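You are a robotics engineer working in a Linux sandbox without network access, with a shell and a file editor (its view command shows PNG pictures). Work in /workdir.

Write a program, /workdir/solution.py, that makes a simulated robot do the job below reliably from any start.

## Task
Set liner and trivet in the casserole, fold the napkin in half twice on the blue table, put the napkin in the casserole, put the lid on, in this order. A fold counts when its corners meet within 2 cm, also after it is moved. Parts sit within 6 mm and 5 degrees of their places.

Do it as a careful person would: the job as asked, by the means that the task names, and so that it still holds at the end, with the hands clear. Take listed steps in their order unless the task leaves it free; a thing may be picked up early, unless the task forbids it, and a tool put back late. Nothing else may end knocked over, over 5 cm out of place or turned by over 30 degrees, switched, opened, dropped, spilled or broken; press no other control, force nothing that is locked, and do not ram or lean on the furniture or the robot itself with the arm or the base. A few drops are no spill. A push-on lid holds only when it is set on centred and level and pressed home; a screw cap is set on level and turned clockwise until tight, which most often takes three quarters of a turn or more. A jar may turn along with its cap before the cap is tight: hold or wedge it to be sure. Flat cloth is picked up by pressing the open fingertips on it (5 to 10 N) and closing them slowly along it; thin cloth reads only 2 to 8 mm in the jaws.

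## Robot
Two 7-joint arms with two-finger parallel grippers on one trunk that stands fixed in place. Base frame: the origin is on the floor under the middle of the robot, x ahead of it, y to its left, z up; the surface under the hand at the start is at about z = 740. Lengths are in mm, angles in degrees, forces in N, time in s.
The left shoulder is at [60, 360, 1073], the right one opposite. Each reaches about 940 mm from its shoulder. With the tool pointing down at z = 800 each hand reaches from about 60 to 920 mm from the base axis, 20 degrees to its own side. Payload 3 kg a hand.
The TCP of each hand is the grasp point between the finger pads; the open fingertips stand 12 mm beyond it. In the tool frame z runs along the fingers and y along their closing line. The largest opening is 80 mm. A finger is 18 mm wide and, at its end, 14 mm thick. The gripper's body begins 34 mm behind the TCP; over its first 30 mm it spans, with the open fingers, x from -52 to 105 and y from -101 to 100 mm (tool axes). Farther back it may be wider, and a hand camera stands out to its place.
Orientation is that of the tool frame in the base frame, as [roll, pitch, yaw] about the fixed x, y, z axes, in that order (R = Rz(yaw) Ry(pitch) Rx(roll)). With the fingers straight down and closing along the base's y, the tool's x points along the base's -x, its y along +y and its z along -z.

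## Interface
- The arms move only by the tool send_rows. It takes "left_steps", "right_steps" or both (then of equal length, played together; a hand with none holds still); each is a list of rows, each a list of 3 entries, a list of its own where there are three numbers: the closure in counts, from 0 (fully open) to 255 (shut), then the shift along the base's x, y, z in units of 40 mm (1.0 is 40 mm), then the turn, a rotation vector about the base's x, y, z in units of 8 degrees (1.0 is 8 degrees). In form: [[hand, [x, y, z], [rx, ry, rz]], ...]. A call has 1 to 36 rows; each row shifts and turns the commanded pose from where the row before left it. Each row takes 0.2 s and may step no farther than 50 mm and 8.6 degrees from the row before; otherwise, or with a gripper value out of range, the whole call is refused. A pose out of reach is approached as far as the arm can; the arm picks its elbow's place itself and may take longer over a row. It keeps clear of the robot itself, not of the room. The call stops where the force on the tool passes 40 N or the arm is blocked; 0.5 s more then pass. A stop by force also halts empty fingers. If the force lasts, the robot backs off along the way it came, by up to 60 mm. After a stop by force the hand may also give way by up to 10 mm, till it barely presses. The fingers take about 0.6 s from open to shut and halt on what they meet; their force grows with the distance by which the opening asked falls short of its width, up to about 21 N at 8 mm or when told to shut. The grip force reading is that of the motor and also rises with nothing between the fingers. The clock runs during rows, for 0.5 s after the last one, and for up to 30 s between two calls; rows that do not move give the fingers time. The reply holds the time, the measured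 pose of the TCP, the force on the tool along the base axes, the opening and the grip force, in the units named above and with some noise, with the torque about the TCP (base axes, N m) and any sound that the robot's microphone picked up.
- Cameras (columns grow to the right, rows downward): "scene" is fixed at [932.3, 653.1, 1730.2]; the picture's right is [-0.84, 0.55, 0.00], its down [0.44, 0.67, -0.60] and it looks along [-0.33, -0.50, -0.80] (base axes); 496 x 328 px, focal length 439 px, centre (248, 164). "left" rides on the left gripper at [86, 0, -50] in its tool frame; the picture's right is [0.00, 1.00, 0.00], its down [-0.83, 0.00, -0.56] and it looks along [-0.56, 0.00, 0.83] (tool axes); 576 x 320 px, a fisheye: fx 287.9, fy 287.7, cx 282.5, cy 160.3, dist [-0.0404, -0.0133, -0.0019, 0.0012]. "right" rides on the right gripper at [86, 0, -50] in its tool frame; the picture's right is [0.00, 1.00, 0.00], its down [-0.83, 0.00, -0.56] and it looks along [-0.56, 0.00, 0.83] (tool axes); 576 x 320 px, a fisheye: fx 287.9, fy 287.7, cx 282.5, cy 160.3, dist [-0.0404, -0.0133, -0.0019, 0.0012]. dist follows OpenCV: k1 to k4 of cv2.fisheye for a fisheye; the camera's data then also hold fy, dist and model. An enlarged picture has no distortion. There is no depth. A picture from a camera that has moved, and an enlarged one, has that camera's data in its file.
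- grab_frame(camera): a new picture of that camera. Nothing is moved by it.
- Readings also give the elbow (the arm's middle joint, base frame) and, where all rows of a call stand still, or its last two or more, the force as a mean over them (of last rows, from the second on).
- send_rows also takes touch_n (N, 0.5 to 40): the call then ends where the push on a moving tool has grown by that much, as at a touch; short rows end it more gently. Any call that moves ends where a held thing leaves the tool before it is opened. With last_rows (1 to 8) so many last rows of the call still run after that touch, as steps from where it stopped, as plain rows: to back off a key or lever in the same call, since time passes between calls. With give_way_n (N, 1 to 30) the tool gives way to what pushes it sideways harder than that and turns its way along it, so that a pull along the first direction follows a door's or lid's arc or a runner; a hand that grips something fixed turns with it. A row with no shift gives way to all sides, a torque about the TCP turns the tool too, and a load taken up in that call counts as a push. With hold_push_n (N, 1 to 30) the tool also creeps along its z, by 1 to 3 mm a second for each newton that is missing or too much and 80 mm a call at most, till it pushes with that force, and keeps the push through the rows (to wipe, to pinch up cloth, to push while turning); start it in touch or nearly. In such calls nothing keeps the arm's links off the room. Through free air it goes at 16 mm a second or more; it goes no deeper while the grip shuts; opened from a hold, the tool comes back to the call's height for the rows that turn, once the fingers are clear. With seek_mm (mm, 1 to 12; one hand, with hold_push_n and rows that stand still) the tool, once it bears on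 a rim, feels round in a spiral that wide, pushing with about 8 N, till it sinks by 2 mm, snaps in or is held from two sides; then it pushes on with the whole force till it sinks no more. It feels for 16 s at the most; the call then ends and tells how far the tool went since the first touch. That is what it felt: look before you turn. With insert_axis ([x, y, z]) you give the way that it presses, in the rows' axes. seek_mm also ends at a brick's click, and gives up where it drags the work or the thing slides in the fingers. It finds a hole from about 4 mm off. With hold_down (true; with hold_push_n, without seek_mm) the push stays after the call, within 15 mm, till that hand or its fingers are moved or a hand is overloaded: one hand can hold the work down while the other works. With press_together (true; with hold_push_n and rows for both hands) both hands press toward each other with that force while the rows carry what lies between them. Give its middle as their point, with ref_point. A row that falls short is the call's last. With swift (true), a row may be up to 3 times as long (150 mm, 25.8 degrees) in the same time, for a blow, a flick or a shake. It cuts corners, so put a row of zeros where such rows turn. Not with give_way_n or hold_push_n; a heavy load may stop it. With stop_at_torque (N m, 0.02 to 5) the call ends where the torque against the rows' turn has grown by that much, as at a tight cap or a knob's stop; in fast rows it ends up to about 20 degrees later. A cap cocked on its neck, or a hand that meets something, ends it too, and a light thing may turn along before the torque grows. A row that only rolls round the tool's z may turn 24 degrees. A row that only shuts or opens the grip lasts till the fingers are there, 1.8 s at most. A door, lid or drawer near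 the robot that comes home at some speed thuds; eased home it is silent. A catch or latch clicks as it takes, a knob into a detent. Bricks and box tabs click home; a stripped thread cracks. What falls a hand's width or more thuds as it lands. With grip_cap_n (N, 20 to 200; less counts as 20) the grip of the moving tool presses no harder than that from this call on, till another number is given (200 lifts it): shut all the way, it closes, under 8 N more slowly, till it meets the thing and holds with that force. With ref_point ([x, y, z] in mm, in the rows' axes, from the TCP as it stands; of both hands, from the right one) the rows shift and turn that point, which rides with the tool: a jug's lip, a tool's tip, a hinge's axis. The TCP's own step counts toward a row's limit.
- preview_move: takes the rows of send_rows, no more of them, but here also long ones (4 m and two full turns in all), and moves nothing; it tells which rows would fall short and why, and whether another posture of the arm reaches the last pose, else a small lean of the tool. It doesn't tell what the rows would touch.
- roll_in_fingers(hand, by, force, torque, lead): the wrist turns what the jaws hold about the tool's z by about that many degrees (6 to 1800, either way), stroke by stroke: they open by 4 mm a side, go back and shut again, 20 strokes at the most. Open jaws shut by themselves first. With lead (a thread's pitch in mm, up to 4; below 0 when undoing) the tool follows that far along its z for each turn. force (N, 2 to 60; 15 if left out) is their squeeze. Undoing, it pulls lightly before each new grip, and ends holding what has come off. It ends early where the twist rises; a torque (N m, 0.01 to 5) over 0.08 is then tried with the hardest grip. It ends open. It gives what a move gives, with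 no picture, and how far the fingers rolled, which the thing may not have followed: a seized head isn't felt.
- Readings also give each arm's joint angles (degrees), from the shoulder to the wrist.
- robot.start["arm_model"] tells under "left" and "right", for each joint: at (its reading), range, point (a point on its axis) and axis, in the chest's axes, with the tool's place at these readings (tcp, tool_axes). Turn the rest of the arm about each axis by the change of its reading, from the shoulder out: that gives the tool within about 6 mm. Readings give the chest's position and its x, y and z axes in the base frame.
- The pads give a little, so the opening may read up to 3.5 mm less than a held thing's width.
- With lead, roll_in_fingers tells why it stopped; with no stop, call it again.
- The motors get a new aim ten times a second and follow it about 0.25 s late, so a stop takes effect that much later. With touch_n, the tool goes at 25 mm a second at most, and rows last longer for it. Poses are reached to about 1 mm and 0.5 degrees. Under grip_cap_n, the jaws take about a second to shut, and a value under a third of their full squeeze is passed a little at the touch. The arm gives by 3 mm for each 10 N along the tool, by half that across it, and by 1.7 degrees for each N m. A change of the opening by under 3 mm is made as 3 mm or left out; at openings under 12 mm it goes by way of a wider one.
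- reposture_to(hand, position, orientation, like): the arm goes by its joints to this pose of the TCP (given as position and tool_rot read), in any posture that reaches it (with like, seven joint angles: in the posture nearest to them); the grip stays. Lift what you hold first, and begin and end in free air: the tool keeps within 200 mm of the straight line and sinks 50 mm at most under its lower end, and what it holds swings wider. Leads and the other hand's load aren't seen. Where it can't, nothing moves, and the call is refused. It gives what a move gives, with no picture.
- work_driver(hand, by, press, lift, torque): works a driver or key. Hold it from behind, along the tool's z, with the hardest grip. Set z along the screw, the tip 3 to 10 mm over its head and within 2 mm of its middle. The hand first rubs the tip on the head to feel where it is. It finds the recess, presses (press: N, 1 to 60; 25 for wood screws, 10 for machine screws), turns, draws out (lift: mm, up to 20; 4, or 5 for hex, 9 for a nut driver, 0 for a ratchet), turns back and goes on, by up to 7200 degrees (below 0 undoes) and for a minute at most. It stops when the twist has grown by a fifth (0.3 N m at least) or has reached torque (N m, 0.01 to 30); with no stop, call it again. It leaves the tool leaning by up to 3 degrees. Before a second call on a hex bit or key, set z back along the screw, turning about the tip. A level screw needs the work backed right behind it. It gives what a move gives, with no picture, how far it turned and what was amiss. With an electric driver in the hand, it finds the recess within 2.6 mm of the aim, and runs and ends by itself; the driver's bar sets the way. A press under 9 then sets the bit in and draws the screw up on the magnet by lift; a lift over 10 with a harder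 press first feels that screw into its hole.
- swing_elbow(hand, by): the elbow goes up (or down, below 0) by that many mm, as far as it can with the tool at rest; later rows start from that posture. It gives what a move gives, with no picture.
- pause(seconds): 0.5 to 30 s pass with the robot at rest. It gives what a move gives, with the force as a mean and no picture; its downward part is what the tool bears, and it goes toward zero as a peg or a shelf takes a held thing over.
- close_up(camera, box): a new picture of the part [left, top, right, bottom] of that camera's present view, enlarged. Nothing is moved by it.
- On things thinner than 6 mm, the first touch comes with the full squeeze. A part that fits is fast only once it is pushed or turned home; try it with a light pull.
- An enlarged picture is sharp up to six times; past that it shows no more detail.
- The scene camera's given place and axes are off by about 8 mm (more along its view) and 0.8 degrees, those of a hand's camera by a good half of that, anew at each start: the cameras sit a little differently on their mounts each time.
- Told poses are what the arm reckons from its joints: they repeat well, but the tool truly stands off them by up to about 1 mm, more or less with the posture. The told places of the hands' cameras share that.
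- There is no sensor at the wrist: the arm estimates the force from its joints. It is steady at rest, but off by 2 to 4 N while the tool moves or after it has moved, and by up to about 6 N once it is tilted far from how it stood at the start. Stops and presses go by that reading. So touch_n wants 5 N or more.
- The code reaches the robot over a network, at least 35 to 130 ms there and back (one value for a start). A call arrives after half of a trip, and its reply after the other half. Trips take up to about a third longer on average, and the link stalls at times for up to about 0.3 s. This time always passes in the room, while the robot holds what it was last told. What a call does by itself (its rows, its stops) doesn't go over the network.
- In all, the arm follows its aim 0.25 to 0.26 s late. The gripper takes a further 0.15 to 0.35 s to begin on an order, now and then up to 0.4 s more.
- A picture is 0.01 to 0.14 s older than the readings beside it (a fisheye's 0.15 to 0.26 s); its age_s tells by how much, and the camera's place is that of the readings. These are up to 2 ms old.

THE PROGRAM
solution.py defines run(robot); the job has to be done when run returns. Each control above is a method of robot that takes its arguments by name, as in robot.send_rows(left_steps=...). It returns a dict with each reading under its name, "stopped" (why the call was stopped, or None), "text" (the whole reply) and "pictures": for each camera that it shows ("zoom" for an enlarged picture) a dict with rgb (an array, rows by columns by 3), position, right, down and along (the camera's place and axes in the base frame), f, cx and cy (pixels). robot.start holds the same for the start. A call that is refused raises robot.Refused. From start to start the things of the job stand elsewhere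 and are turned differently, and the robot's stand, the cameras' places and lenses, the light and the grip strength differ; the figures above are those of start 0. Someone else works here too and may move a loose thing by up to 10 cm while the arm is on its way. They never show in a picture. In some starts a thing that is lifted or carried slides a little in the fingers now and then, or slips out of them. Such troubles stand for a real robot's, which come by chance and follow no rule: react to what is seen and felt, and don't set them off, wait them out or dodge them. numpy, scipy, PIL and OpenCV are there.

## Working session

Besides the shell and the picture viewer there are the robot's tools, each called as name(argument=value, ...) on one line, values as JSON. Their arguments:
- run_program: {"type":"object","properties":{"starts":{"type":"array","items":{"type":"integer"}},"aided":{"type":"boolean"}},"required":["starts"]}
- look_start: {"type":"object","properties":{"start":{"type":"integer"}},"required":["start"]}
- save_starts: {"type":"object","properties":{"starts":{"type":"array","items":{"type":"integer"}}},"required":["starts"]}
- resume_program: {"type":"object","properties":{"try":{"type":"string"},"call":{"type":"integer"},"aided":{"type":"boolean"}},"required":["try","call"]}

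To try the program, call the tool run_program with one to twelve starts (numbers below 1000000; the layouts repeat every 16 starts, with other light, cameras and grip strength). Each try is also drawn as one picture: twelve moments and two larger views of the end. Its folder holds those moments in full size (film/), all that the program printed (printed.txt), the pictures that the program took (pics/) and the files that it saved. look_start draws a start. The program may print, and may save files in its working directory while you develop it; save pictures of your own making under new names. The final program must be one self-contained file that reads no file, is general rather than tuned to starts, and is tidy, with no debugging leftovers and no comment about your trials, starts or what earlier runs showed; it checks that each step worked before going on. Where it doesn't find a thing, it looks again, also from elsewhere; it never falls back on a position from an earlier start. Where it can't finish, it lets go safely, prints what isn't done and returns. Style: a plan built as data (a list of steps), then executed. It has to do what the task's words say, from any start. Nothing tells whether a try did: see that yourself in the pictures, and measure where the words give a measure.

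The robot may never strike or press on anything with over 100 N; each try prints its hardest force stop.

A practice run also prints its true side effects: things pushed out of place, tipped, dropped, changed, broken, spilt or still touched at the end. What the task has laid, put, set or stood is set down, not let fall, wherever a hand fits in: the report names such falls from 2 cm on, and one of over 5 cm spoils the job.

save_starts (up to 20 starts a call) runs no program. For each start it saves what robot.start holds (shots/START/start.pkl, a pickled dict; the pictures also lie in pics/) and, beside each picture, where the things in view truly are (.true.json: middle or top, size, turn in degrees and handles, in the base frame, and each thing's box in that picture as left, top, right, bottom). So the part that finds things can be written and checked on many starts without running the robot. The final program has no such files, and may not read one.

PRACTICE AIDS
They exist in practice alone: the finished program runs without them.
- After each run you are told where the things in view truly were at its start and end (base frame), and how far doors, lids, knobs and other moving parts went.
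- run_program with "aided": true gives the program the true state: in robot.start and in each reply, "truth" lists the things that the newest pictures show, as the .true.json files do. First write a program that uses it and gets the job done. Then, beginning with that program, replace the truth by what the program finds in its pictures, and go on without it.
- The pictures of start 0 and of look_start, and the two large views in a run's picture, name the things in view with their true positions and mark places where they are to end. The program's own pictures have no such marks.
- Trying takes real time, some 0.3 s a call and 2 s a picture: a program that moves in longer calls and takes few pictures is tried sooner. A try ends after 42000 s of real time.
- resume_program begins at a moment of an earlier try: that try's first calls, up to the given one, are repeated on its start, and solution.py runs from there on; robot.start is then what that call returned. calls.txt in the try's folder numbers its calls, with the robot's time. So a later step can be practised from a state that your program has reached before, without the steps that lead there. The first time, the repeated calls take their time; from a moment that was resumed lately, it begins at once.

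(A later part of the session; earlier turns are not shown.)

run_program(starts=[0,1,2,3,4,5,7,10], aided=true)

```text
start 0: the program ran to its end; ended at 595 s after 345 calls; force stops 0; side effects: none; picture: runs/067_start0/film.png
truly, at the start (base frame, mm): casserole middle [498.0, -149.0, 768.0], turned -96.0 degrees; steel liner middle [669.0, -461.0, 767.0], turned -122.0 degrees; steel trivet middle [554.0, 423.0, 750.0], turned 29.0 degrees; napkin middle [500.0, 133.0, 741.0], its own corners [[367.0, 257.0, 741.0], [380.0, -2.0, 742.0], [632.0, 8.0, 743.0], [626.0, 267.0, 742.0]], 100% lying open; blue table top [700.0, 0.0, 740.0], turned -90.0 degrees; casserole top [498.0, -149.0, 756.0], turned -96.0 degrees; casserole lid middle [856.0, 51.0, 763.0], turned -134.0 degrees
truly, at the end (base frame, mm): casserole middle [497.0, -148.0, 768.0], turned -96.0 degrees; steel liner middle [497.0, -148.0, 775.0], turned -127.0 degrees; steel trivet middle [519.0, 68.0, 779.0], turned 26.0 degrees; napkin middle [503.0, 134.0, 741.0], its own corners [[369.0, 257.0, 741.0], [384.0, -2.0, 742.0], [637.0, 12.0, 743.0], [626.0, 270.0, 742.0]], 100% lying open; blue table top [700.0, 0.0, 740.0], turned -90.0 degrees; casserole top [497.0, -148.0, 756.0], turned -96.0 degrees; casserole lid middle [856.0, 51.0, 763.0], turned -134.0 degrees
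set the liner in the casserole: the liner has been moved
set the liner in the casserole: drop
set the liner in the casserole: drop
set the liner in the casserole: stopped in row 5 (right hand): the held thing left the tool; the commanded pose is now the measured one
set the trivet in the liner: drop
set the trivet in the liner: the fingers landed on the trivet
set the trivet in the liner: the fingers landed on the trivet
set the trivet in the liner: the fingers landed on the trivet
set the trivet in the liner: the fingers landed on the trivet
set the trivet in the liner: the fingers landed on the trivet
Not done: set the trivet in the liner; put the lid on

start 1: the program ran to its end; ended at 567 s after 305 calls; force stops 0; side effects: none; picture: runs/067_start1/film.png
truly, at the start (base frame, mm): casserole middle [540.0, -216.0, 768.0], turned -106.0 degrees; steel liner middle [477.0, -517.0, 767.0], turned -87.0 degrees; steel trivet middle [647.0, 396.0, 750.0], turned 77.0 degrees; napkin middle [520.0, 88.0, 741.0], its own corners [[384.0, 208.0, 741.0], [405.0, -50.0, 743.0], [656.0, -33.0, 743.0], [642.0, 225.0, 742.0]], 100% lying open; blue table top [700.0, -50.0, 740.0], turned -90.0 degrees; casserole top [540.0, -216.0, 756.0], turned -106.0 degrees; casserole lid middle [857.0, 0.0, 763.0], turned 103.0 degrees
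truly, at the end (base frame, mm): casserole middle [533.0, -223.0, 768.0], turned -104.0 degrees; steel liner middle [531.0, -225.0, 775.0], turned -87.0 degrees; steel trivet middle [573.0, 28.0, 751.0], turned 78.0 degrees; napkin middle [521.0, 88.0, 740.0], its own corners [[384.0, 208.0, 741.0], [405.0, -50.0, 743.0], [656.0, -32.0, 741.0], [642.0, 226.0, 742.0]], 100% lying open; blue table top [700.0, -50.0, 740.0], turned -90.0 degrees; casserole top [533.0, -223.0, 756.0], turned -104.0 degrees; casserole lid middle [857.0, 0.0, 763.0], turned 103.0 degrees
set the liner in the casserole: drop
set the liner in the casserole: drop
set the trivet in the liner: drop
set the trivet in the liner: the fingers missed the trivet
set the trivet in the liner: the fingers missed the trivet
set the trivet in the liner: the fingers missed the trivet
set the trivet in the liner: the fingers missed the trivet
set the trivet in the liner: the fingers missed the trivet
Not done: set the trivet in the liner; put the lid on

start 2: the program ran to its end; ended at 571 s after 304 calls; force stops 0; side effects: none; picture: runs/067_start2/film.png
truly, at the start (base frame, mm): casserole middle [496.0, -159.0, 768.0], turned -91.0 degrees; steel liner middle [523.0, -466.0, 767.0], turned -34.0 degrees; steel trivet middle [578.0, 430.0, 750.0], turned -170.0 degrees; napkin middle [520.0, 138.0, 741.0], its own corners [[384.0, 258.0, 741.0], [405.0, 0.0, 743.0], [656.0, 17.0, 743.0], [642.0, 275.0, 742.0]], 100% lying open; blue table top [700.0, 0.0, 740.0], turned -90.0 degrees; casserole top [496.0, -159.0, 756.0], turned -91.0 degrees; casserole lid middle [844.0, 65.0, 763.0], turned 87.0 degrees
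truly, at the end (base frame, mm): casserole middle [495.0, -159.0, 768.0], turned -91.0 degrees; steel liner middle [494.0, -161.0, 775.0], turned -34.0 degrees; steel trivet middle [493.0, -162.0, 762.0], turned -168.0 degrees; napkin middle [520.0, 138.0, 741.0], its own corners [[384.0, 258.0, 741.0], [405.0, 0.0, 743.0], [656.0, 17.0, 743.0], [642.0, 275.0, 742.0]], 100% lying open; blue table top [700.0, 0.0, 740.0], turned -90.0 degrees; casserole lid middle [495.0, -160.0, 817.0], turned 85.0 degrees
set the liner in the casserole: drop
set the liner in the casserole: drop
set the trivet in the liner: drop
put the lid on: drop
put the lid on: drop
put the lid on: stopped in row 5 (left hand): the held thing left the tool; the commanded pose is now the measured one
Done.

start 3: the program ran to its end; ended at 347 s after 203 calls; force stops 0; side effects: none; picture: runs/067_start3/film.png
truly, at the start (base frame, mm): casserole middle [482.0, -195.0, 768.0], turned -89.0 degrees; steel liner middle [469.0, -516.0, 767.0], turned 132.0 degrees; steel trivet middle [603.0, 375.0, 750.0], turned 15.0 degrees; napkin middle [520.0, 88.0, 741.0], its own corners [[384.0, 208.0, 741.0], [405.0, -50.0, 743.0], [656.0, -33.0, 743.0], [642.0, 225.0, 742.0]], 100% lying open; blue table top [700.0, -50.0, 740.0], turned -90.0 degrees; casserole top [482.0, -195.0, 756.0], turned -89.0 degrees; casserole lid middle [850.0, -39.0, 763.0], turned 21.0 degrees
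truly, at the end (base frame, mm): casserole middle [483.0, -195.0, 768.0], turned -89.0 degrees; steel liner middle [482.0, -195.0, 775.0], turned 132.0 degrees; steel trivet middle [521.0, -7.0, 784.0], turned 14.0 degrees; napkin middle [521.0, 88.0, 741.0], its own corners [[386.0, 209.0, 741.0], [405.0, -50.0, 743.0], [656.0, -33.0, 743.0], [643.0, 225.0, 742.0]], 100% lying open; blue table top [700.0, -50.0, 740.0], turned -90.0 degrees; casserole top [483.0, -195.0, 756.0], turned -89.0 degrees; casserole lid middle [850.0, -39.0, 763.0], turned 21.0 degrees
set the liner in the casserole: the liner has been moved
set the liner in the casserole: drop
set the trivet in the liner: drop
set the trivet in the liner: the fingers landed on the trivet
set the trivet in the liner: the fingers landed on the trivet
set the trivet in the liner: the fingers landed on the trivet
set the trivet in the liner: the fingers landed on the trivet
set the trivet in the liner: the fingers landed on the trivet
Not done: set the trivet in the liner; put the lid on

start 4: the program ran to its end; ended at 560 s after 315 calls; force stops 1, the hardest at 40 N; side effects: none; picture: runs/067_start4/film.png
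truly, at the start (base frame, mm): casserole middle [492.0, -195.0, 768.0], turned -94.0 degrees; steel liner middle [550.0, -504.0, 767.0], turned 64.0 degrees; steel trivet middle [501.0, 406.0, 750.0], turned -61.0 degrees; napkin middle [520.0, 88.0, 741.0], its own corners [[384.0, 208.0, 741.0], [405.0, -50.0, 743.0], [656.0, -33.0, 743.0], [642.0, 225.0, 742.0]], 100% lying open; blue table top [700.0, -50.0, 740.0], turned -90.0 degrees; casserole top [492.0, -195.0, 756.0], turned -94.0 degrees; casserole lid middle [867.0, 42.0, 763.0], turned 65.0 degrees
truly, at the end (base frame, mm): casserole middle [492.0, -194.0, 768.0], turned -94.0 degrees; steel liner middle [495.0, -195.0, 775.0], turned 53.0 degrees; steel trivet middle [496.0, 1.0, 784.0], turned -60.0 degrees; napkin middle [521.0, 88.0, 741.0], its own corners [[385.0, 209.0, 741.0], [404.0, -50.0, 743.0], [656.0, -33.0, 743.0], [642.0, 225.0, 742.0]], 100% lying open; blue table top [700.0, -50.0, 740.0], turned -90.0 degrees; casserole top [492.0, -194.0, 756.0], turned -94.0 degrees; casserole lid middle [867.0, 42.0, 763.0], turned 65.0 degrees
set the liner in the casserole: drop
set the liner in the casserole: stopped in row 6 (right hand): the held thing left the tool; the commanded pose is now the measured one
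set the liner in the casserole: drop
set the trivet in the liner: drop
set the trivet in the liner: the fingers landed on the trivet
set the trivet in the liner: the fingers landed on the trivet
set the trivet in the liner: the fingers landed on the trivet
set the trivet in the liner: the fingers landed on the trivet
set the trivet in the liner: the fingers landed on the trivet
Not done: set the trivet in the liner; put the lid on

start 5: the program ran to its end; ended at 534 s after 329 calls; force stops 0; side effects: none; picture: runs/067_start5/film.png
truly, at the start (base frame, mm): casserole middle [504.0, -244.0, 768.0], turned 90.0 degrees; steel liner middle [544.0, -521.0, 767.0], turned -10.0 degrees; steel trivet middle [439.0, 422.0, 750.0], turned -20.0 degrees; napkin middle [520.0, 88.0, 741.0], its own corners [[384.0, 208.0, 741.0], [405.0, -50.0, 743.0], [656.0, -33.0, 743.0], [642.0, 225.0, 742.0]], 100% lying open; blue table top [700.0, -50.0, 740.0], turned -90.0 degrees; casserole top [504.0, -244.0, 756.0], turned 90.0 degrees; casserole lid middle [821.0, 22.0, 763.0], turned -107.0 degrees
truly, at the end (base frame, mm): casserole middle [503.0, -243.0, 768.0], turned 90.0 degrees; steel liner middle [504.0, -243.0, 775.0], turned -22.0 degrees; steel trivet middle [483.0, -65.0, 787.0], turned -20.0 degrees; napkin middle [519.0, 93.0, 743.0], its own corners [[384.0, 207.0, 741.0], [409.0, -22.0, 742.0], [643.0, -34.0, 743.0], [642.0, 225.0, 742.0]], 91% lying open; blue table top [700.0, -50.0, 740.0], turned -90.0 degrees; casserole top [503.0, -243.0, 756.0], turned 90.0 degrees; casserole lid middle [821.0, 22.0, 763.0], turned -107.0 degrees
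set the liner in the casserole: drop
set the liner in the casserole: drop
set the trivet in the liner: stopped in row 7 (left hand): the held thing left the tool; the commanded pose is now the measured one
set the trivet in the liner: drop
set the trivet in the liner: the fingers landed on the trivet
set the trivet in the liner: the fingers landed on the trivet
set the trivet in the liner: the fingers landed on the trivet
set the trivet in the liner: the fingers landed on the trivet
Not done: set the trivet in the liner; put the lid on

start 7: the program ran to its end; ended at 760 s after 389 calls; force stops 0; side effects: none; picture: runs/067_start7/film.png
truly, at the start (base frame, mm): casserole middle [624.0, -67.0, 768.0], turned -89.0 degrees; steel liner middle [652.0, -337.0, 767.0], turned -5.0 degrees; steel trivet middle [688.0, 542.0, 750.0], turned 50.0 degrees; napkin middle [620.0, 238.0, 741.0], its own corners [[484.0, 358.0, 741.0], [505.0, 100.0, 743.0], [756.0, 117.0, 743.0], [742.0, 375.0, 742.0]], 100% lying open; blue table top [800.0, 100.0, 740.0], turned -90.0 degrees; casserole top [624.0, -67.0, 756.0], turned -89.0 degrees; casserole lid middle [902.0, 143.0, 763.0], turned 88.0 degrees
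truly, at the end (base frame, mm): casserole middle [623.0, -66.0, 768.0], turned -90.0 degrees; steel liner middle [623.0, -66.0, 775.0], turned -13.0 degrees; napkin middle [620.0, 238.0, 741.0], its own corners [[484.0, 358.0, 741.0], [505.0, 100.0, 743.0], [756.0, 117.0, 743.0], [742.0, 375.0, 742.0]], 100% lying open; blue table top [800.0, 100.0, 740.0], turned -90.0 degrees; casserole lid middle [625.0, -65.0, 817.0], turned 89.0 degrees
set the liner in the casserole: drop
set the liner in the casserole: stopped in row 6 (right hand): the held thing left the tool; the commanded pose is now the measured one
set the liner in the casserole: drop
set the trivet in the liner: drop
put the lid on: drop
put the lid on: stopped in row 6 (left hand): the held thing left the tool; the commanded pose is now the measured one
put the lid on: drop
Done.

start 10: the program ran to its end; ended at 561 s after 310 calls; force stops 0; side effects: none; picture: runs/067_start10/film.png
truly, at the start (base frame, mm): casserole middle [542.0, -234.0, 768.0], turned -91.0 degrees; steel liner middle [536.0, -524.0, 767.0], turned 17.0 degrees; steel trivet middle [589.0, 376.0, 750.0], turned 124.0 degrees; napkin middle [559.0, 81.0, 741.0], its own corners [[430.0, 209.0, 741.0], [436.0, -50.0, 742.0], [688.0, -47.0, 743.0], [688.0, 211.0, 742.0]], 100% lying open; blue table top [750.0, -50.0, 740.0], turned -90.0 degrees; casserole top [542.0, -234.0, 756.0], turned -91.0 degrees; casserole lid middle [897.0, -172.0, 763.0], turned 137.0 degrees
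truly, at the end (base frame, mm): casserole middle [541.0, -234.0, 768.0], turned -91.0 degrees; steel liner middle [542.0, -235.0, 775.0], turned 23.0 degrees; steel trivet middle [563.0, -20.0, 779.0], turned 128.0 degrees; napkin middle [560.0, 81.0, 741.0], its own corners [[432.0, 209.0, 741.0], [436.0, -50.0, 742.0], [688.0, -47.0, 743.0], [689.0, 211.0, 742.0]], 100% lying open; blue table top [750.0, -50.0, 740.0], turned -90.0 degrees; casserole top [541.0, -234.0, 756.0], turned -91.0 degrees; casserole lid middle [897.0, -172.0, 763.0], turned 137.0 degrees
set the liner in the casserole: drop
set the liner in the casserole: drop
set the trivet in the liner: drop
set the trivet in the liner: the fingers landed on the trivet
set the trivet in the liner: the fingers landed on the trivet
set the trivet in the liner: the fingers landed on the trivet
set the trivet in the liner: the fingers landed on the trivet
set the trivet in the liner: the fingers landed on the trivet
Not done: set the trivet in the liner; put the lid on
```

```bash
cd /workdir/runs; for f in 067_start*/log.txt; do echo "-- $f"; grep -E 'DROP|fallen|STOP|SHORT|MOVED|seated.*True|LOGERR' $f | sed 's/  */ /g' | cut -c1-170; done
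```

```text
-- 067_start0/log.txt
 138 #102 DROP liner 200
 160 #118 fallen liner near [ 614. -307.] prop [ 498. -147. 796.] true [595.0, -333.0, 798.0] 17 su 0.87 err [ 0.3 0.9 -0.6] tilt 17.3
 226 #149 DROP liner 190
 249 #165 fallen liner near [ 610. -300.] prop [ 497. -148. 796.] true [598.0, -319.0, 799.0] 18 su 0.96 err [0.7 0.5 0.7] tilt 18.1
 266 #172 STOP stopped in row 5 (right hand): the held thing left the tool [320, 480, 1080] [494, -325, 913] [-24, -50, 0, 160, 0, 70, -24] [-5, 1, 5, 142, 21, 48, -106]
 284 #186 fallen liner near [ 603. -325.] prop [ 497. -148. 796.] true [583.0, -324.0, 800.0] 19 su 0.96 err [1. 0.8 0.6] tilt 18.7
 382 #235 seated liner True su 0.92 [0.2 0.2] [0. 0. 7.] 0
 411 #252 DROP trivet 190
 441 #270 fallen trivet near [516. 36.] prop [ 497. -147. 802.] true [519.0, 68.0, 779.0] 17 su 0.96 err [-0. 0.4 1.6] tilt 15.9
 475 #287 fallen trivet near [516. 36.] prop [ 497. -147. 802.] true [519.0, 68.0, 779.0] 17 su 0.96 err [-0.1 0.3 1.5] tilt 16.1
 508 #304 fallen trivet near [516. 36.] prop [ 497. -147. 802.] true [519.0, 68.0, 779.0] 17 su 0.96 err [-0. 0.4 1.7] tilt 15.8
 541 #321 fallen trivet near [516. 36.] prop [ 497. -147. 802.] true [519.0, 68.0, 779.0] 17 su 0.94 err [-0. 0.3 1.4] tilt 16.0
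 575 #338 fallen trivet near [516. 36.] prop [ 497. -147. 802.] true [519.0, 68.0, 779.0] 17 su 0.95 err [0.2 0.2 1.3] tilt 16.0
-- 067_start1/log.txt
 98 #67 DROP liner 120
 122 #83 fallen liner near [ 514. -332.] prop [ 539. -216. 796.] true [491.0, -395.0, 802.0] 20 su 0.73 err [-0.4 0.3 0.6] tilt 20.4
 191 #114 DROP liner 90
 215 #131 fallen liner near [ 522. -303.] prop [ 539. -216. 796.] true [515.0, -302.0, 823.0] 0 su 0.96 err [-0.3 0.2 0.2] tilt 0.1
 302 #173 CASSEROLE MOVED [3. 0. 0.]
 316 #180 seated liner True su 0.94 [2.7 1.9] [-1. 2. 7.] 0
 351 #197 DROP trivet 100
 383 #215 fallen trivet near [ 559. -121.] prop [ 542. -214. 802.] true [573.0, 28.0, 751.0] 0 su 0.54 err [ -41. -235.5 67.8] tilt 0.4
 424 #234 fallen trivet near [ 559. -121.] prop [ 542. -214. 802.] true [573.0, 28.0, 751.0] 0 su 0.53 err [ -41.9 -235.3 70.1] tilt 0.4
 464 #253 fallen trivet near [ 559. -121.] prop [ 542. -214. 802.] true [573.0, 28.0, 751.0] 0 su 0.54 err [ -42.1 -234.9 70.9] tilt 0.4
 503 #272 fallen trivet near [ 559. -121.] prop [ 542. -214. 802.] true [573.0, 28.0, 751.0] 0 su 0.5 err [ -35.9 -233.8 54.3] tilt 3.9
 515 #277 CASSEROLE MOVED [-10. -7. 0.]
 543 #291 fallen trivet near [ 559. -121.] prop [ 542. -214. 802.] true [573.0, 28.0, 751.0] 0 su 0.52 err [ -52.9 -244.3 73. ] tilt 0.1
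-- 067_start10/log.txt
 122 #86 DROP liner 60
 146 #103 fallen liner near [ 540. -294.] prop [ 542. -235. 796.] true [536.0, -291.0, 823.0] 0 su 0.91 err [ 0.2 -0.7 -0.5] tilt 0.1
 216 #134 DROP liner 90
 239 #151 fallen liner near [ 541. -322.] prop [ 542. -234. 796.] true [534.0, -317.0, 823.0] 0 su 0.92 err [ 0.2 0.2 -0.8] tilt 0.2
 338 #200 seated liner True su 0.98 [ 0.3 -0.1] [ 1. -1. 7.] 0
 368 #217 DROP trivet 210
 399 #235 fallen trivet near [559. -31.] prop [ 542. -235. 802.] true [563.0, -20.0, 779.0] 17 su 0.96 err [ 0.4 -0.5 1.1] tilt 16.3
 434 #252 fallen trivet near [559. -31.] prop [ 542. -235. 802.] true [563.0, -20.0, 779.0] 17 su 0.92 err [ 0.5 -0.2 1.5] tilt 16.2
 469 #269 fallen trivet near [559. -31.] prop [ 542. -235. 802.] true [563.0, -20.0, 779.0] 17 su 0.93 err [ 0.4 -0. 1.1] tilt 16.1
 504 #286 fallen trivet near [559. -31.] prop [ 542. -235. 802.] true [563.0, -20.0, 779.0] 17 su 0.94 err [ 0.6 -0.2 0.9] tilt 16.2
 540 #303 fallen trivet near [559. -31.] prop [ 542. -235. 802.] true [563.0, -20.0, 779.0] 17 su 0.94 err [ 0.3 -0.2 1.2] tilt 16.3
-- 067_start2/log.txt
 78 #59 DROP liner 180
 102 #75 fallen liner near [ 512. -337.] prop [ 495. -159. 796.] true [486.0, -364.0, 798.0] 18 su 0.94 err [-0.2 -0.4 0.9] tilt 17.8
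 170 #106 DROP liner 30
 187 #117 seated liner True su 0.91 [ 0.7 -2.1] [ 1. -2. 7.] 0
 220 #134 DROP trivet 10
 240 #145 seated trivet True su 0.74 [-1.6 1.2] [-1. -2. -6.] 0
 272 #162 DROP lid 170
 301 #179 fallen lid near [637. -68.] prop [ 496. -159. 802.] true [638.0, -66.0, 798.0] 20 su 0.91 err [-0. 0.1 1.3] tilt 20.0
 382 #212 DROP lid 160
 412 #229 fallen lid near [629. -75.] prop [ 496. -159. 802.] true [635.0, -70.0, 799.0] 21 su 0.91 err [-0.7 -0.2 1. ] tilt 20.5
 432 #236 STOP stopped in row 5 (left hand): the held thing left the tool [639, -67, 896] [340, -400, 1080] [35, 36, 0, 96, 23, 37, -181] [-8, -51, 0, 160, 0, 71, -8]
 458 #251 fallen lid near [630. -73.] prop [ 496. -159. 802.] true [635.0, -73.0, 799.0] 21 su 0.89 err [-0.5 -0.4 1.2] tilt 20.6
 568 #303 seated lid True su 1.02 [0.2 0.1] [ 0. -1. 49.] 0
-- 067_start3/log.txt
 107 #79 DROP liner 20
 124 #90 seated liner True su 0.95 [-0.4 -0. ] [-1. 0. 7.] 0
 154 #107 DROP trivet 160
 184 #125 fallen trivet near [515. -43.] prop [ 481. -195. 802.] true [521.0, -7.0, 784.0] 20 su 0.94 err [0. 0.4 2.4] tilt 19.3
 219 #142 fallen trivet near [515. -43.] prop [ 481. -195. 802.] true [521.0, -7.0, 784.0] 20 su 0.95 err [0.2 0.7 2.6] tilt 19.3
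 254 #159 fallen trivet near [515. -43.] prop [ 481. -195. 802.] true [521.0, -7.0, 784.0] 20 su 0.93 err [-0. 0.8 2.7] tilt 19.4
 290 #177 fallen trivet near [515. -43.] prop [ 481. -195. 802.] true [521.0, -7.0, 784.0] 20 su 0.92 err [0.1 1. 2.9] tilt 19.2
 326 #195 fallen trivet near [515. -43.] prop [ 481. -195. 802.] true [521.0, -7.0, 784.0] 20 su 0.91 err [0. 1.1 2.7] tilt 19.3
-- 067_start4/log.txt
 99 #70 DROP liner 120
 121 #86 fallen liner near [ 513. -311.] prop [ 492. -195. 796.] true [504.0, -369.0, 804.0] 22 su 0.77 err [-0.4 -0.4 -0.3] tilt 21.9
 184 #116 STOP stopped in row 6 (right hand): the held thing left the tool [320, 480, 1080] [442, -508, 885] [-24, -50, -1, 160, 0, 70, -25] [-19, -3, -2, 155, -1, 28, -1
 220 #137 DROP liner 90
 244 #154 fallen liner near [ 502. -281.] prop [ 492. -195. 796.] true [490.0, -278.0, 823.0] 0 su 0.89 err [-1.2 -0.7 -0.3] tilt 0.2
 328 #196 STOP stopped in row 1 (right hand): the force on the tool passed its limit at 40 N (the readings are [601, -38, 1105] [382, -196, 809] [0, 0, 0] [2, 0, 1]
 342 #205 seated liner True su 0.94 [ 2.6 -0.7] [ 3. -1. 7.] 0
 374 #222 DROP trivet 180
 403 #240 fallen trivet near [496. -22.] prop [ 494. -196. 802.] true [496.0, -4.0, 785.0] 20 su 0.91 err [-0.5 -0. 1.9] tilt 19.5
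 437 #257 fallen trivet near [496. -22.] prop [ 494. -196. 802.] true [496.0, 1.0, 784.0] 20 su 0.93 err [-0.1 0.1 1.8] tilt 19.0
 471 #274 fallen trivet near [496. -22.] prop [ 494. -196. 802.] true [496.0, 1.0, 784.0] 20 su 0.93 err [-0.3 0.2 1.7] tilt 18.9
 505 #291 fallen trivet near [496. -22.] prop [ 494. -196. 802.] true [496.0, 1.0, 784.0] 20 su 0.95 err [-0.2 0.3 1.8] tilt 19.0
 539 #308 fallen trivet near [496. -22.] prop [ 494. -196. 802.] true [496.0, 1.0, 784.0] 20 su 0.94 err [-0.3 0.4 2.1] tilt 18.9
-- 067_start5/log.txt
 85 #63 DROP liner 150
 107 #79 fallen liner near [ 524. -387.] prop [ 503. -244. 796.] true [509.0, -424.0, 803.0] 21 su 0.88 err [ 0.3 0. -0.3] tilt 21.2
 171 #110 DROP liner 160
 194 #126 fallen liner near [ 524. -398.] prop [ 503. -244. 796.] true [502.0, -430.0, 802.0] 20 su 0.91 err [-0.3 0.2 0. ] tilt 20.3
 290 #175 seated liner True su 0.97 [ 0.2 -0.4] [1. 0. 7.] 0
 313 #190 STOP stopped in row 7 (left hand): the held thing left the tool [438, 524, 859] [530, -197, 1049] [-27, 4, 1, 150, 20, 33, -43] [33, 6, -8, 113, -15, 84, -31]
 353 #213 DROP trivet 130
 378 #226 SHORT left row 15 (row 15: the arm would meet the other arm; short by 16.0 mm and 1.0 degrees) [414, -172, 1060] [340, -400, 1080] [30, 42, 50, 71, -43, 106, 23
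 379 #227 SHORT left row 1 (row 1: the arm would meet the other arm; short by 16.0 mm and 2.0 degrees) [413, -172, 1061] [340, -400, 1080] [30, 42, 50, 71, -43, 106, 23] 
 380 #228 SHORT left row 1 (row 1: the arm would meet the other arm; short by 16.0 mm and 2.0 degrees) [413, -172, 1061] [340, -400, 1080] [30, 42, 50, 71, -43, 106, 23] 
 380 #229 SHORT left row 1 (row 1: the arm would meet the other arm; short by 16.0 mm and 2.0 degrees) [413, -172, 1061] [340, -400, 1080] [30, 42, 50, 71, -43, 106, 23] 
 381 #230 SHORT left row 1 (row 1: the arm would meet the other arm; short by 16.0 mm and 2.0 degrees) [413, -172, 1061] [340, -400, 1080] [30, 42, 50, 71, -43, 106, 23] 
 382 #231 SHORT left row 1 (row 1: the arm would meet the other arm; short by 16.0 mm and 2.0 degrees) [413, -172, 1061] [340, -400, 1080] [30, 42, 50, 71, -43, 106, 23] 
 383 #232 SHORT left row 1 (row 1: the arm would meet the other arm; short by 16.0 mm and 2.0 degrees) [413, -172, 1061] [340, -400, 1080] [30, 42, 50, 71, -43, 106, 23] 
 383 #233 SHORT left row 1 (row 1: the arm would meet the other arm; short by 16.0 mm and 2.0 degrees) [413, -172, 1061] [340, -400, 1080] [30, 42, 50, 71, -43, 106, 23] 
 384 #234 SHORT left row 1 (row 1: the arm would meet the other arm; short by 16.0 mm and 2.0 degrees) [413, -172, 1061] [340, -400, 1080] [30, 42, 50, 71, -43, 106, 23] 
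 385 #235 SHORT left row 1 (row 1: the arm would meet the other arm; short by 16.0 mm and 2.0 degrees) [413, -172, 1061] [340, -400, 1080] [30, 42, 50, 71, -43, 106, 23] 
 389 #240 fallen trivet near [ 489. -118.] prop [ 504. -243. 802.] true [483.0, -65.0, 787.0] 22 su 0.89 err [0.7 0.4 0.7] tilt 22.0
 420 #252 SHORT left row 16 (row 16: the arm would meet the other arm; short by 17.0 mm and 2.0 degrees) [414, -172, 1058] [340, -400, 1080] [30, 42, 49, 71, -42, 106, 23
 420 #253 SHORT left row 1 (row 1: the arm would meet the other arm; short by 15.0 mm and 2.0 degrees) [413, -173, 1059] [340, -400, 1080] [31, 42, 49, 71, -42, 106, 23] 
 421 #254 SHORT left row 1 (row 1: the arm would meet the other arm; short by 16.0 mm and 2.0 degrees) [413, -172, 1060] [340, -400, 1080] [30, 42, 49, 71, -42, 106, 23] 
 422 #255 SHORT left row 1 (row 1: the arm would meet the other arm; short by 16.0 mm and 2.0 degrees) [413, -172, 1060] [340, -400, 1080] [30, 42, 49, 71, -42, 106, 23] 
 423 #256 SHORT left row 1 (row 1: the arm would meet the other arm; short by 16.0 mm and 2.0 degrees) [413, -172, 1060] [340, -400, 1080] [30, 42, 49, 71, -42, 106, 23] 
 424 #257 SHORT left row 1 (row 1: the arm would meet the other arm; short by 16.0 mm and 2.0 degrees) [413, -172, 1060] [340, -400, 1080] [30, 42, 49, 71, -42, 106, 23] 
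 424 #258 SHORT left row 1 (row 1: the arm would meet the other arm; short by 16.0 mm and 2.0 degrees) [413, -172, 1060] [340, -400, 1080] [30, 42, 49, 71, -42, 106, 23] 
 425 #259 SHORT left row 1 (row 1: the arm would meet the other arm; short by 16.0 mm and 2.0 degrees) [413, -173, 1060] [340, -400, 1080] [30, 42, 49, 71, -42, 106, 23] 
 426 #260 SHORT left row 1 (row 1: the arm would meet the other arm; short by 16.0 mm and 2.0 degrees) [413, -173, 1060] [340, -400, 1080] [30, 42, 49, 71, -42, 106, 23] 
 426 #261 SHORT left row 1 (row 1: the arm would meet the other arm; short by 16.0 mm and 2.0 degrees) [413, -172, 1060] [340, -400, 1080] [30, 42, 49, 71, -42, 106, 23] 
 431 #266 fallen trivet near [ 489. -118.] prop [ 504. -243. 802.] true [483.0, -65.0, 787.0] 22 su 0.87 err [0.8 0.4 1. ] tilt 22.1
 461 #278 SHORT left row 16 (row 16: the arm would meet the other arm; short by 17.0 mm and 2.0 degrees) [413, -172, 1061] [340, -400, 1080] [30, 42, 50, 71, -43, 106, 23
 462 #279 SHORT left row 1 (row 1: the arm would meet the other arm; short by 16.0 mm and 2.0 degrees) [413, -172, 1061] [340, -400, 1080] [30, 42, 50, 71, -43, 106, 23] 
 462 #280 SHORT left row 1 (row 1: the arm would meet the other arm; short by 16.0 mm and 2.0 degrees) [413, -172, 1061] [340, -400, 1080] [30, 42, 50, 71, -43, 106, 23] 
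 463 #281 SHORT left row 1 (row 1: the arm would meet the other arm; short by 16.0 mm and 2.0 degrees) [413, -172, 1061] [340, -400, 1080] [30, 42, 50, 71, -43, 106, 23] 
 464 #282 SHORT left row 1 (row 1: the arm would meet the other arm; short by 16.0 mm and 2.0 degrees) [413, -172, 1061] [340, -400, 1080] [30, 42, 50, 71, -43, 106, 23] 
 465 #283 SHORT left row 1 (row 1: the arm would meet the other arm; short by 16.0 mm and 2.0 degrees) [413, -172, 1061] [340, -400, 1080] [30, 42, 50, 71, -43, 106, 23] 
 465 #284 SHORT left row 1 (row 1: the arm would meet the other arm; short by 16.0 mm and 2.0 degrees) [413, -172, 1061] [340, -400, 1080] [30, 42, 50, 71, -43, 106, 23] 
 466 #285 SHORT left row 1 (row 1: the arm would meet the other arm; short by 16.0 mm and 2.0 degrees) [413, -172, 1061] [340, -400, 1080] [30, 42, 50, 71, -43, 106, 23] 
 467 #286 SHORT left row 1 (row 1: the arm would meet the other arm; short by 16.0 mm and 2.0 degrees) [413, -172, 1061] [340, -400, 1080] [30, 42, 50, 71, -43, 106, 23] 
 468 #287 SHORT left row 1 (row 1: the arm would meet the other arm; short by 16.0 mm and 2.0 degrees) [413, -172, 1061] [340, -400, 1080] [30, 42, 50, 71, -43, 106, 23] 
 472 #292 fallen trivet near [ 489. -118.] prop [ 504. -243. 802.] true [483.0, -65.0, 787.0] 22 su 0.89 err [0.6 0.3 1.4] tilt 22.0
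 503 #304 SHORT left row 16 (row 16: the arm would meet the other arm; short by 16.0 mm and 1.0 degrees) [414, -171, 1061] [340, -400, 1080] [30, 42, 50, 71, -43, 107, 23
 504 #305 SHORT left row 1 (row 1: the arm would meet the other arm; short by 17.0 mm and 2.0 degrees) [413, -171, 1062] [340, -400, 1080] [30, 42, 50, 71, -43, 107, 23] 
 504 #306 SHORT left row 1 (row 1: the arm would meet the other arm; short by 17.0 mm and 1.0 degrees) [413, -171, 1062] [340, -400, 1080] [30, 42, 50, 71, -43, 107, 23] 
 505 #307 SHORT left row 1 (row 1: the arm would meet the other arm; short by 17.0 mm and 1.0 degrees) [413, -171, 1062] [340, -400, 1080] [30, 42, 50, 71, -43, 107, 23] 
 506 #308 SHORT left row 1 (row 1: the arm would meet the other arm; short by 17.0 mm and 1.0 degrees) [413, -171, 1062] [340, -400, 1080] [30, 42, 50, 71, -43, 107, 23] 
 507 #309 SHORT left row 1 (row 1: the arm would meet the other arm; short by 17.0 mm and 1.0 degrees) [413, -171, 1062] [340, -400, 1080] [30, 42, 50, 71, -43, 107, 23] 
 508 #310 SHORT left row 1 (row 1: the arm would meet the other arm; short by 17.0 mm and 1.0 degrees) [413, -171, 1062] [340, -400, 1080] [30, 42, 50, 71, -43, 107, 23] 
 508 #311 SHORT left row 1 (row 1: the arm would meet the other arm; short by 17.0 mm and 1.0 degrees) [413, -171, 1062] [340, -400, 1080] [30, 42, 50, 71, -43, 107, 23] 
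 509 #312 SHORT left row 1 (row 1: the arm would meet the other arm; short by 17.0 mm and 1.0 degrees) [413, -171, 1062] [340, -400, 1080] [30, 42, 50, 71, -43, 107, 23] 
 510 #313 SHORT left row 1 (row 1: the arm would meet the other arm; short by 17.0 mm and 1.0 degrees) [413, -171, 1062] [340, -400, 1080] [30, 42, 50, 71, -43, 107, 23] 
 514 #318 fallen trivet near [ 489. -118.] prop [ 504. -243. 802.] true [483.0, -65.0, 787.0] 22 su 0.89 err [0.8 0.4 0.7] tilt 22.0
-- 067_start7/log.txt
 88 #63 DROP liner 120
 112 #79 fallen liner near [ 636. -182.] prop [623. -66. 796.] true [616.0, -240.0, 805.0] 22 su 0.75 err [-0.3 -0.1 -0.2] tilt 22.3
 131 #86 STOP stopped in row 6 (right hand): the held thing left the tool [321, 480, 1080] [507, -246, 908] [-24, -50, 0, 160, 0, 70, -24] [1, 1, 10, 146, 42, 33, -114]
 152 #100 fallen liner near [ 615. -250.] prop [623. -66. 796.] true [590.0, -247.0, 802.0] 20 su 0.98 err [-0.4 0.2 0.4] tilt 20.8
 220 #131 DROP liner 110
 244 #147 fallen liner near [ 635. -171.] prop [624. -66. 796.] true [628.0, -169.0, 823.0] 0 su 0.93 err [-0.4 -0.1 0.7] tilt 0.5
 358 #203 seated liner True su 0.95 [-0.4 -0.6] [ 1. -1. 7.] 0
 394 #220 DROP trivet 40
 415 #231 seated trivet True su 0.82 [ 0.2 -1.2] [ 1. -2. -6.] 0
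 450 #248 DROP lid 10
 483 #266 fallen lid near [631. -60.] prop [623. -66. 802.] true [630.0, -62.0, 822.0] 3 su 0.74 err [-0.3 1.7 0.2] tilt 2.7
 564 #297 STOP stopped in row 6 (left hand): the held thing left the tool [901, 146, 806] [340, -400, 1080] [8, 71, 10, 57, -19, 19, -171] [-8, -51, 0, 160, 0, 71, -8]
 612 #320 DROP lid 130
 644 #337 fallen lid near [727. 13.] prop [623. -65. 802.] true [758.0, 39.0, 798.0] 20 su 0.9 err [-0.4 1. -0.3] tilt 19.8
 756 #388 seated lid True su 1.02 [0.6 0.7] [ 2. 1. 49.] 0
```

```bash
cd /workdir/dev; cat build.sh; wc -l src/*; cat src/a_motion.py
```

```text
#!/bin/bash
cd /workdir/dev/src
cat a_motion.py b_vision.py c_eyes.py d_job.py > /workdir/solution.py
if [ "$1" = dev ]; then cat z_dev.py $2 >> /workdir/solution.py; fi
python3 -m pyflakes /workdir/solution.py 2>/dev/null | head; python3 -c "import ast;ast.parse(open('/workdir/solution.py').read())"; wc -l /workdir/solution.py
   286 src/a_motion.py
   277 src/b_vision.py
   137 src/c_eyes.py
   548 src/d_job.py
    24 src/r_pinch.py
    13 src/r_show.py
    48 src/x_elbow.py
   253 src/x_exp.py
    18 src/x_res.py
   131 src/x_run.py
   115 src/x_run25.py
    20 src/y_drop.py
    51 src/y_lay.py
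    15 src/y_lid.py
    55 src/y_p2.py
    22 src/y_pinch.py
    14 src/y_re.py
    21 src/y_rim.py
    76 src/y_stress.py
    12 src/y_stress2.py
   117 src/z_dev.py
  2253 total
"""Line a casserole with liner and trivet, fold a napkin twice, lay it in and put the lid on.

Lengths are in mm and angles in degrees, in the robot's base frame.
"""
from collections import namedtuple
from itertools import cycle

import cv2
import numpy as np
from scipy import ndimage
from scipy.optimize import least_squares
from scipy.spatial.transform import Rotation

HANDS = ('left', 'right')
SIDE = {'left': 1, 'right': -1}
TABLE_Z = 740.0
CLEAR_Z = 900.0
FINGERTIP = 12.0
UP = np.array([0.0, 0.0, 1.0])
TOOL_DOWN = np.diag([-1.0, 1.0, -1.0])
PARKING = {'left': np.array([320.0, 480.0, 1080.0]), 'right': np.array([340.0, -400.0, 1080.0])}

# How the joints change as the upper arm swings the elbow outward while the tool stays.
ELBOW_OUT = np.array([-0.9, 0.5, 1.0, 0.0, -0.7, 0.0, 0.5])


class Trouble(Exception):
    """A step did not go as it should."""


# ---------------------------------------------------------------- geometry

def turn(axis, angle):
    return Rotation.from_rotvec(np.asarray(axis, float) * angle, degrees=True).as_matrix()


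def heading(angle):
    return np.array([np.cos(np.radians(angle)), np.sin(np.radians(angle)), 0.0])


def bearing(vector):
    return np.degrees(np.arctan2(vector[1], vector[0]))


def at(point, z):
    return np.array([point[0], point[1], z], float)


def unit(vector):
    return vector / np.linalg.norm(vector)


def swing(a, b):
    """The smallest turn that takes the direction a to the direction b."""
    axis = np.cross(a, b)
    sine = np.linalg.norm(axis)
    return turn(axis / (sine + 1e-12), np.degrees(np.arctan2(sine, a @ b)))


def apart(a, b):
    """Distance in the table's plane."""
    return np.linalg.norm(np.asarray(a)[..., :2] - np.asarray(b)[..., :2], axis=-1)


def tool(yaw, lean=0.0, tilt=0.0):
    """Fingers down; lean moves the wrist to the camera's side, tilt along the closing line."""
    return turn(UP, yaw) @ turn([1, 0, 0], -tilt) @ turn([0, 1, 0], -lean) @ TOOL_DOWN


def yaw_of(hand, rot):
    """The tool's yaw, within the range that this hand's wrist can turn through."""
    middle = -SIDE[hand] * 65
    return middle + (bearing(rot[:, 1]) - 90 - middle + 180) % 360 - 180


def other(hand):
    return 'left' if hand == 'right' else 'right'


def nearer_hand(point):
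    return 'left' if point[1] > 0 else 'right'


def shoulder(hand):
    return np.array([60.0, SIDE[hand] * 360.0, 1073.0])


def facing(point):
    """The line along which the two hands stand side by side at point with the arms well apart."""
    return 90 + np.mean([bearing(point - shoulder(hand)) for hand in HANDS])


def reach_left(hand, position, rot):
    """How much farther the arm could stretch with the tool in this pose."""
    axis = rot[:, 2]
    arm = position - 207 * axis - shoulder(hand)
    along = arm @ axis
    across = np.sqrt((arm ** 2).sum(-1) - along ** 2) - 88
    return 715 - np.hypot(along, across)


def uncramped(hand, position, rot):
    """The pose, moved out from the shoulder if the arm would be tightly folded in it."""
    outward = unit(at(position - shoulder(hand), 0))
    return position + outward * max(reach_left(hand, position, rot) - 360, 0), rot


class Pair(namedtuple('Pair', 'x y z line gap lean tilt', defaults=[0, 0])):
    """Both hands back to back on one crease.

    line is the bearing from the right hand to the left one. Cloth is drawn toward
    line + 90, and tilt lets the wrists lead that way.
    """

    @property
    def ahead(self):
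        return heading(self.line + 90)

    def shifted(self, ahead=0.0, up=0.0, **changes):
        x, y, z = np.array(self[:3]) + self.ahead * ahead + UP * up
        return self._replace(x=x, y=y, z=z)._replace(**changes)

    def about(self, spot):
        return self._replace(x=self.x + spot[0], y=self.y + spot[1])

    def poses(self):
        half = heading(self.line) * self.gap / 2
        return {'left': (np.array(self[:3]) + half, tool(self.line - 180, self.lean, -self.tilt)),
                'right': (np.array(self[:3]) - half, tool(self.line, self.lean, self.tilt))}


# ---------------------------------------------------------------- motion

class Arms:
    """Moves the hands by poses and tells where a move did not end as asked."""

    def __init__(self, robot):
        self.robot = robot
        self.state = robot.start
        self.closure = dict.fromkeys(HANDS, 0)

    def pose(self, hand):
        rot = Rotation.from_euler('xyz', self.state[hand + '_tool_rot'], degrees=True)
        return np.array(self.state[hand + '_position'], float), rot.as_matrix()

    def width(self, hand):
        return self.state[hand + '_grip_width']

    def set_opening(self, hand, opening):
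        self.closure[hand] = int(round(255 * (1 - opening / 80)))

    def send(self, rows, **options):
        self.state = self.robot.send_rows(**{h + '_steps': r for h, r in rows.items()}, **options)
        return self.state['stopped']

    def still_row(self, hand):
        return [self.closure[hand], [0, 0, 0], [0, 0, 0]]

    def grip(self, hands, opening):
        for hand in hands:
            self.set_opening(hand, opening)
        return self.send({hand: [self.still_row(hand)] * 5 for hand in hands})

    def miss(self, entry):
        """How far the hands are from the poses of entry, a degree counting as 1.5 mm."""
        misses = []
        for hand, (position, rot) in entry.items():
            now, now_rot = self.pose(hand)
            twist = np.degrees(Rotation.from_matrix(rot @ now_rot.T).magnitude())
            misses += [np.linalg.norm(position - now), 1.5 * twist]
        return max(misses)

    def rows_through(self, path):
        rows = {}
        for hand in path[0]:
            poses = [self.pose(hand)] + [entry[hand] for entry in path]
            rows[hand] = []
            for (p0, r0), (p1, r1) in zip(poses, poses[1:]):
                spin = Rotation.from_matrix(r1 @ r0.T).as_rotvec(degrees=True)
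                count = int(max(np.linalg.norm(p1 - p0) / 49, np.linalg.norm(spin) / 8.5)) + 1
                row = [self.closure[hand], ((p1 - p0) / 40 / count).tolist(), (spin / 8 / count).tolist()]
                rows[hand] += [row] * count
        length = max(map(len, rows.values()))
        return {hand: (r + [self.still_row(hand)] * length)[:min(length, 36)] for hand, r in rows.items()}

    def follow(self, path, **options):
        """Plays the entries {hand: pose} of path, one a row; returns why it stopped, if it did."""
        shortfalls = 0
        while path:
            part = path[:34]
            stopped = self.send(self.rows_through(part), **options)
            if stopped and 'other arm' not in stopped:
                return stopped
            misses = [self.miss(entry) for entry in part]
            if misses[-1] < 4.5:
                path = path[34:]
                continue
            shortfalls += 1
            if shortfalls > 9:
                return 'a hand cannot get to its pose'
            path = path[min(np.argmin(misses) + shortfalls // 3, len(part) - 1):]
        return None

    def line_to(self, goals, step):
        legs, count = {}, 1
        for hand, (position, rot) in goals.items():
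            start, start_rot = self.pose(hand)
            yaw = yaw_of(hand, rot) - yaw_of(hand, start_rot)
            rest = Rotation.from_matrix(turn(UP, -yaw) @ rot @ start_rot.T).as_rotvec(degrees=True)
            legs[hand] = start, start_rot, position - start, yaw, rest
            count = max(count, np.linalg.norm(position - start) / step,
                        (abs(yaw) + np.linalg.norm(rest)) / 8)
        return [{hand: (start + shift * s, turn(UP, yaw * s) @ turn(rest, s) @ start_rot)
                 for hand, (start, start_rot, shift, yaw, rest) in legs.items()}
                for s in np.linspace(0, 1, int(np.ceil(count)) + 1)[1:]]

    def move_all(self, goals, step=30.0, **options):
        stopped = self.follow(self.line_to(goals, step), **options)
        if stopped:
            raise Trouble(stopped)

    def move(self, hand, position, rot=None, step=30.0, **options):
        self.move_all({hand: (position, self.pose(hand)[1] if rot is None else rot)}, step, **options)

    def travel(self, hand, position, rot, opening, swivel=0):
        """Takes an empty hand up and through free air to a pose, with the elbow up and swung out by swivel."""
        self.raise_to(hand, CLEAR_Z)
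        if abs(self.width(hand) - opening) > 3:
            self.grip([hand], opening)
        slew = -SIDE[hand] * bearing(position - shoulder(hand))
        like = np.array([slew, 15, 0, 100, 0, 65, slew + SIDE[hand] * yaw_of(hand, rot)]) + swivel * ELBOW_OUT
        try:
            self.state = self.robot.reposture_to(
                hand=hand, position=position.tolist(), like=like.tolist(),
                orientation=Rotation.from_matrix(rot).as_euler('xyz', degrees=True).tolist())
        except self.robot.Refused:
            self.follow(self.line_to({hand: (position, rot)}, 45))

    def raise_to(self, hand, z, step=20.0):
        position = self.pose(hand)[0]
        if position[2] < z - 1:
            self.move(hand, at(position, z), step=step)

    def feel_to(self, hand, position, step=4.0):
        """Moves the hand gently; tells whether it touched something on the way."""
        return bool(self.follow(self.line_to({hand: (position, self.pose(hand)[1])}, step), touch_n=6))

    def feel_down(self, hand, z, step=4.0):
        return self.feel_to(hand, at(self.pose(hand)[0], z), step)

    def drag(self, hand, shift, push):
        """Presses the fingertips on what is right under them and shifts them sideways."""
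        count = round(np.linalg.norm(shift) / 5)
        row = [self.closure[hand], (shift / 40 / count).tolist(), [0, 0, 0]]
        self.send({hand: [self.still_row(hand)] * 6 + [row] * count}, hold_push_n=push)

    def move_pair(self, keys, step=8.0):
        """Takes both hands through the given Pairs, the first of which is where they stand."""
        path = []
        for a, b in zip(keys, keys[1:]):
            change = np.subtract(b, a)
            arc = np.radians(abs(change[3])) * a.gap / 2
            count = max(1, (np.linalg.norm(change[:3]) + arc) / step, np.abs(change[[3, 5, 6]]).sum() / 4)
            path += [Pair(*(np.array(a) + change * s)).poses()
                     for s in np.linspace(0, 1, int(np.ceil(count)) + 1)[1:]]
        stopped = self.follow(path)
        if stopped:
            raise Trouble(stopped)

    def slide_jaws(self, openings, shift=(0, 0, 0), hands=HANDS, **options):
        """Takes the jaws through these openings, one a row, while the hands shift."""
        rows = {hand: [] for hand in hands}
        for opening in openings:
            for hand in hands:
                self.set_opening(hand, opening)
                rows[hand].append([self.closure[hand], (np.divide(shift, 40 * len(openings))).tolist(), [0, 0, 0]])
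        self.send(rows, **options)

    def park(self, hand):
        if np.linalg.norm(self.pose(hand)[0] - PARKING[hand]) > 20:
            self.travel(hand, PARKING[hand], tool(0), 80)

    def make_way(self, hand, spot):
        """Parks the other hand if it is near the spot that this one is going to."""
        if apart(self.pose(other(hand))[0], spot) < 450:
            self.park(other(hand))
```

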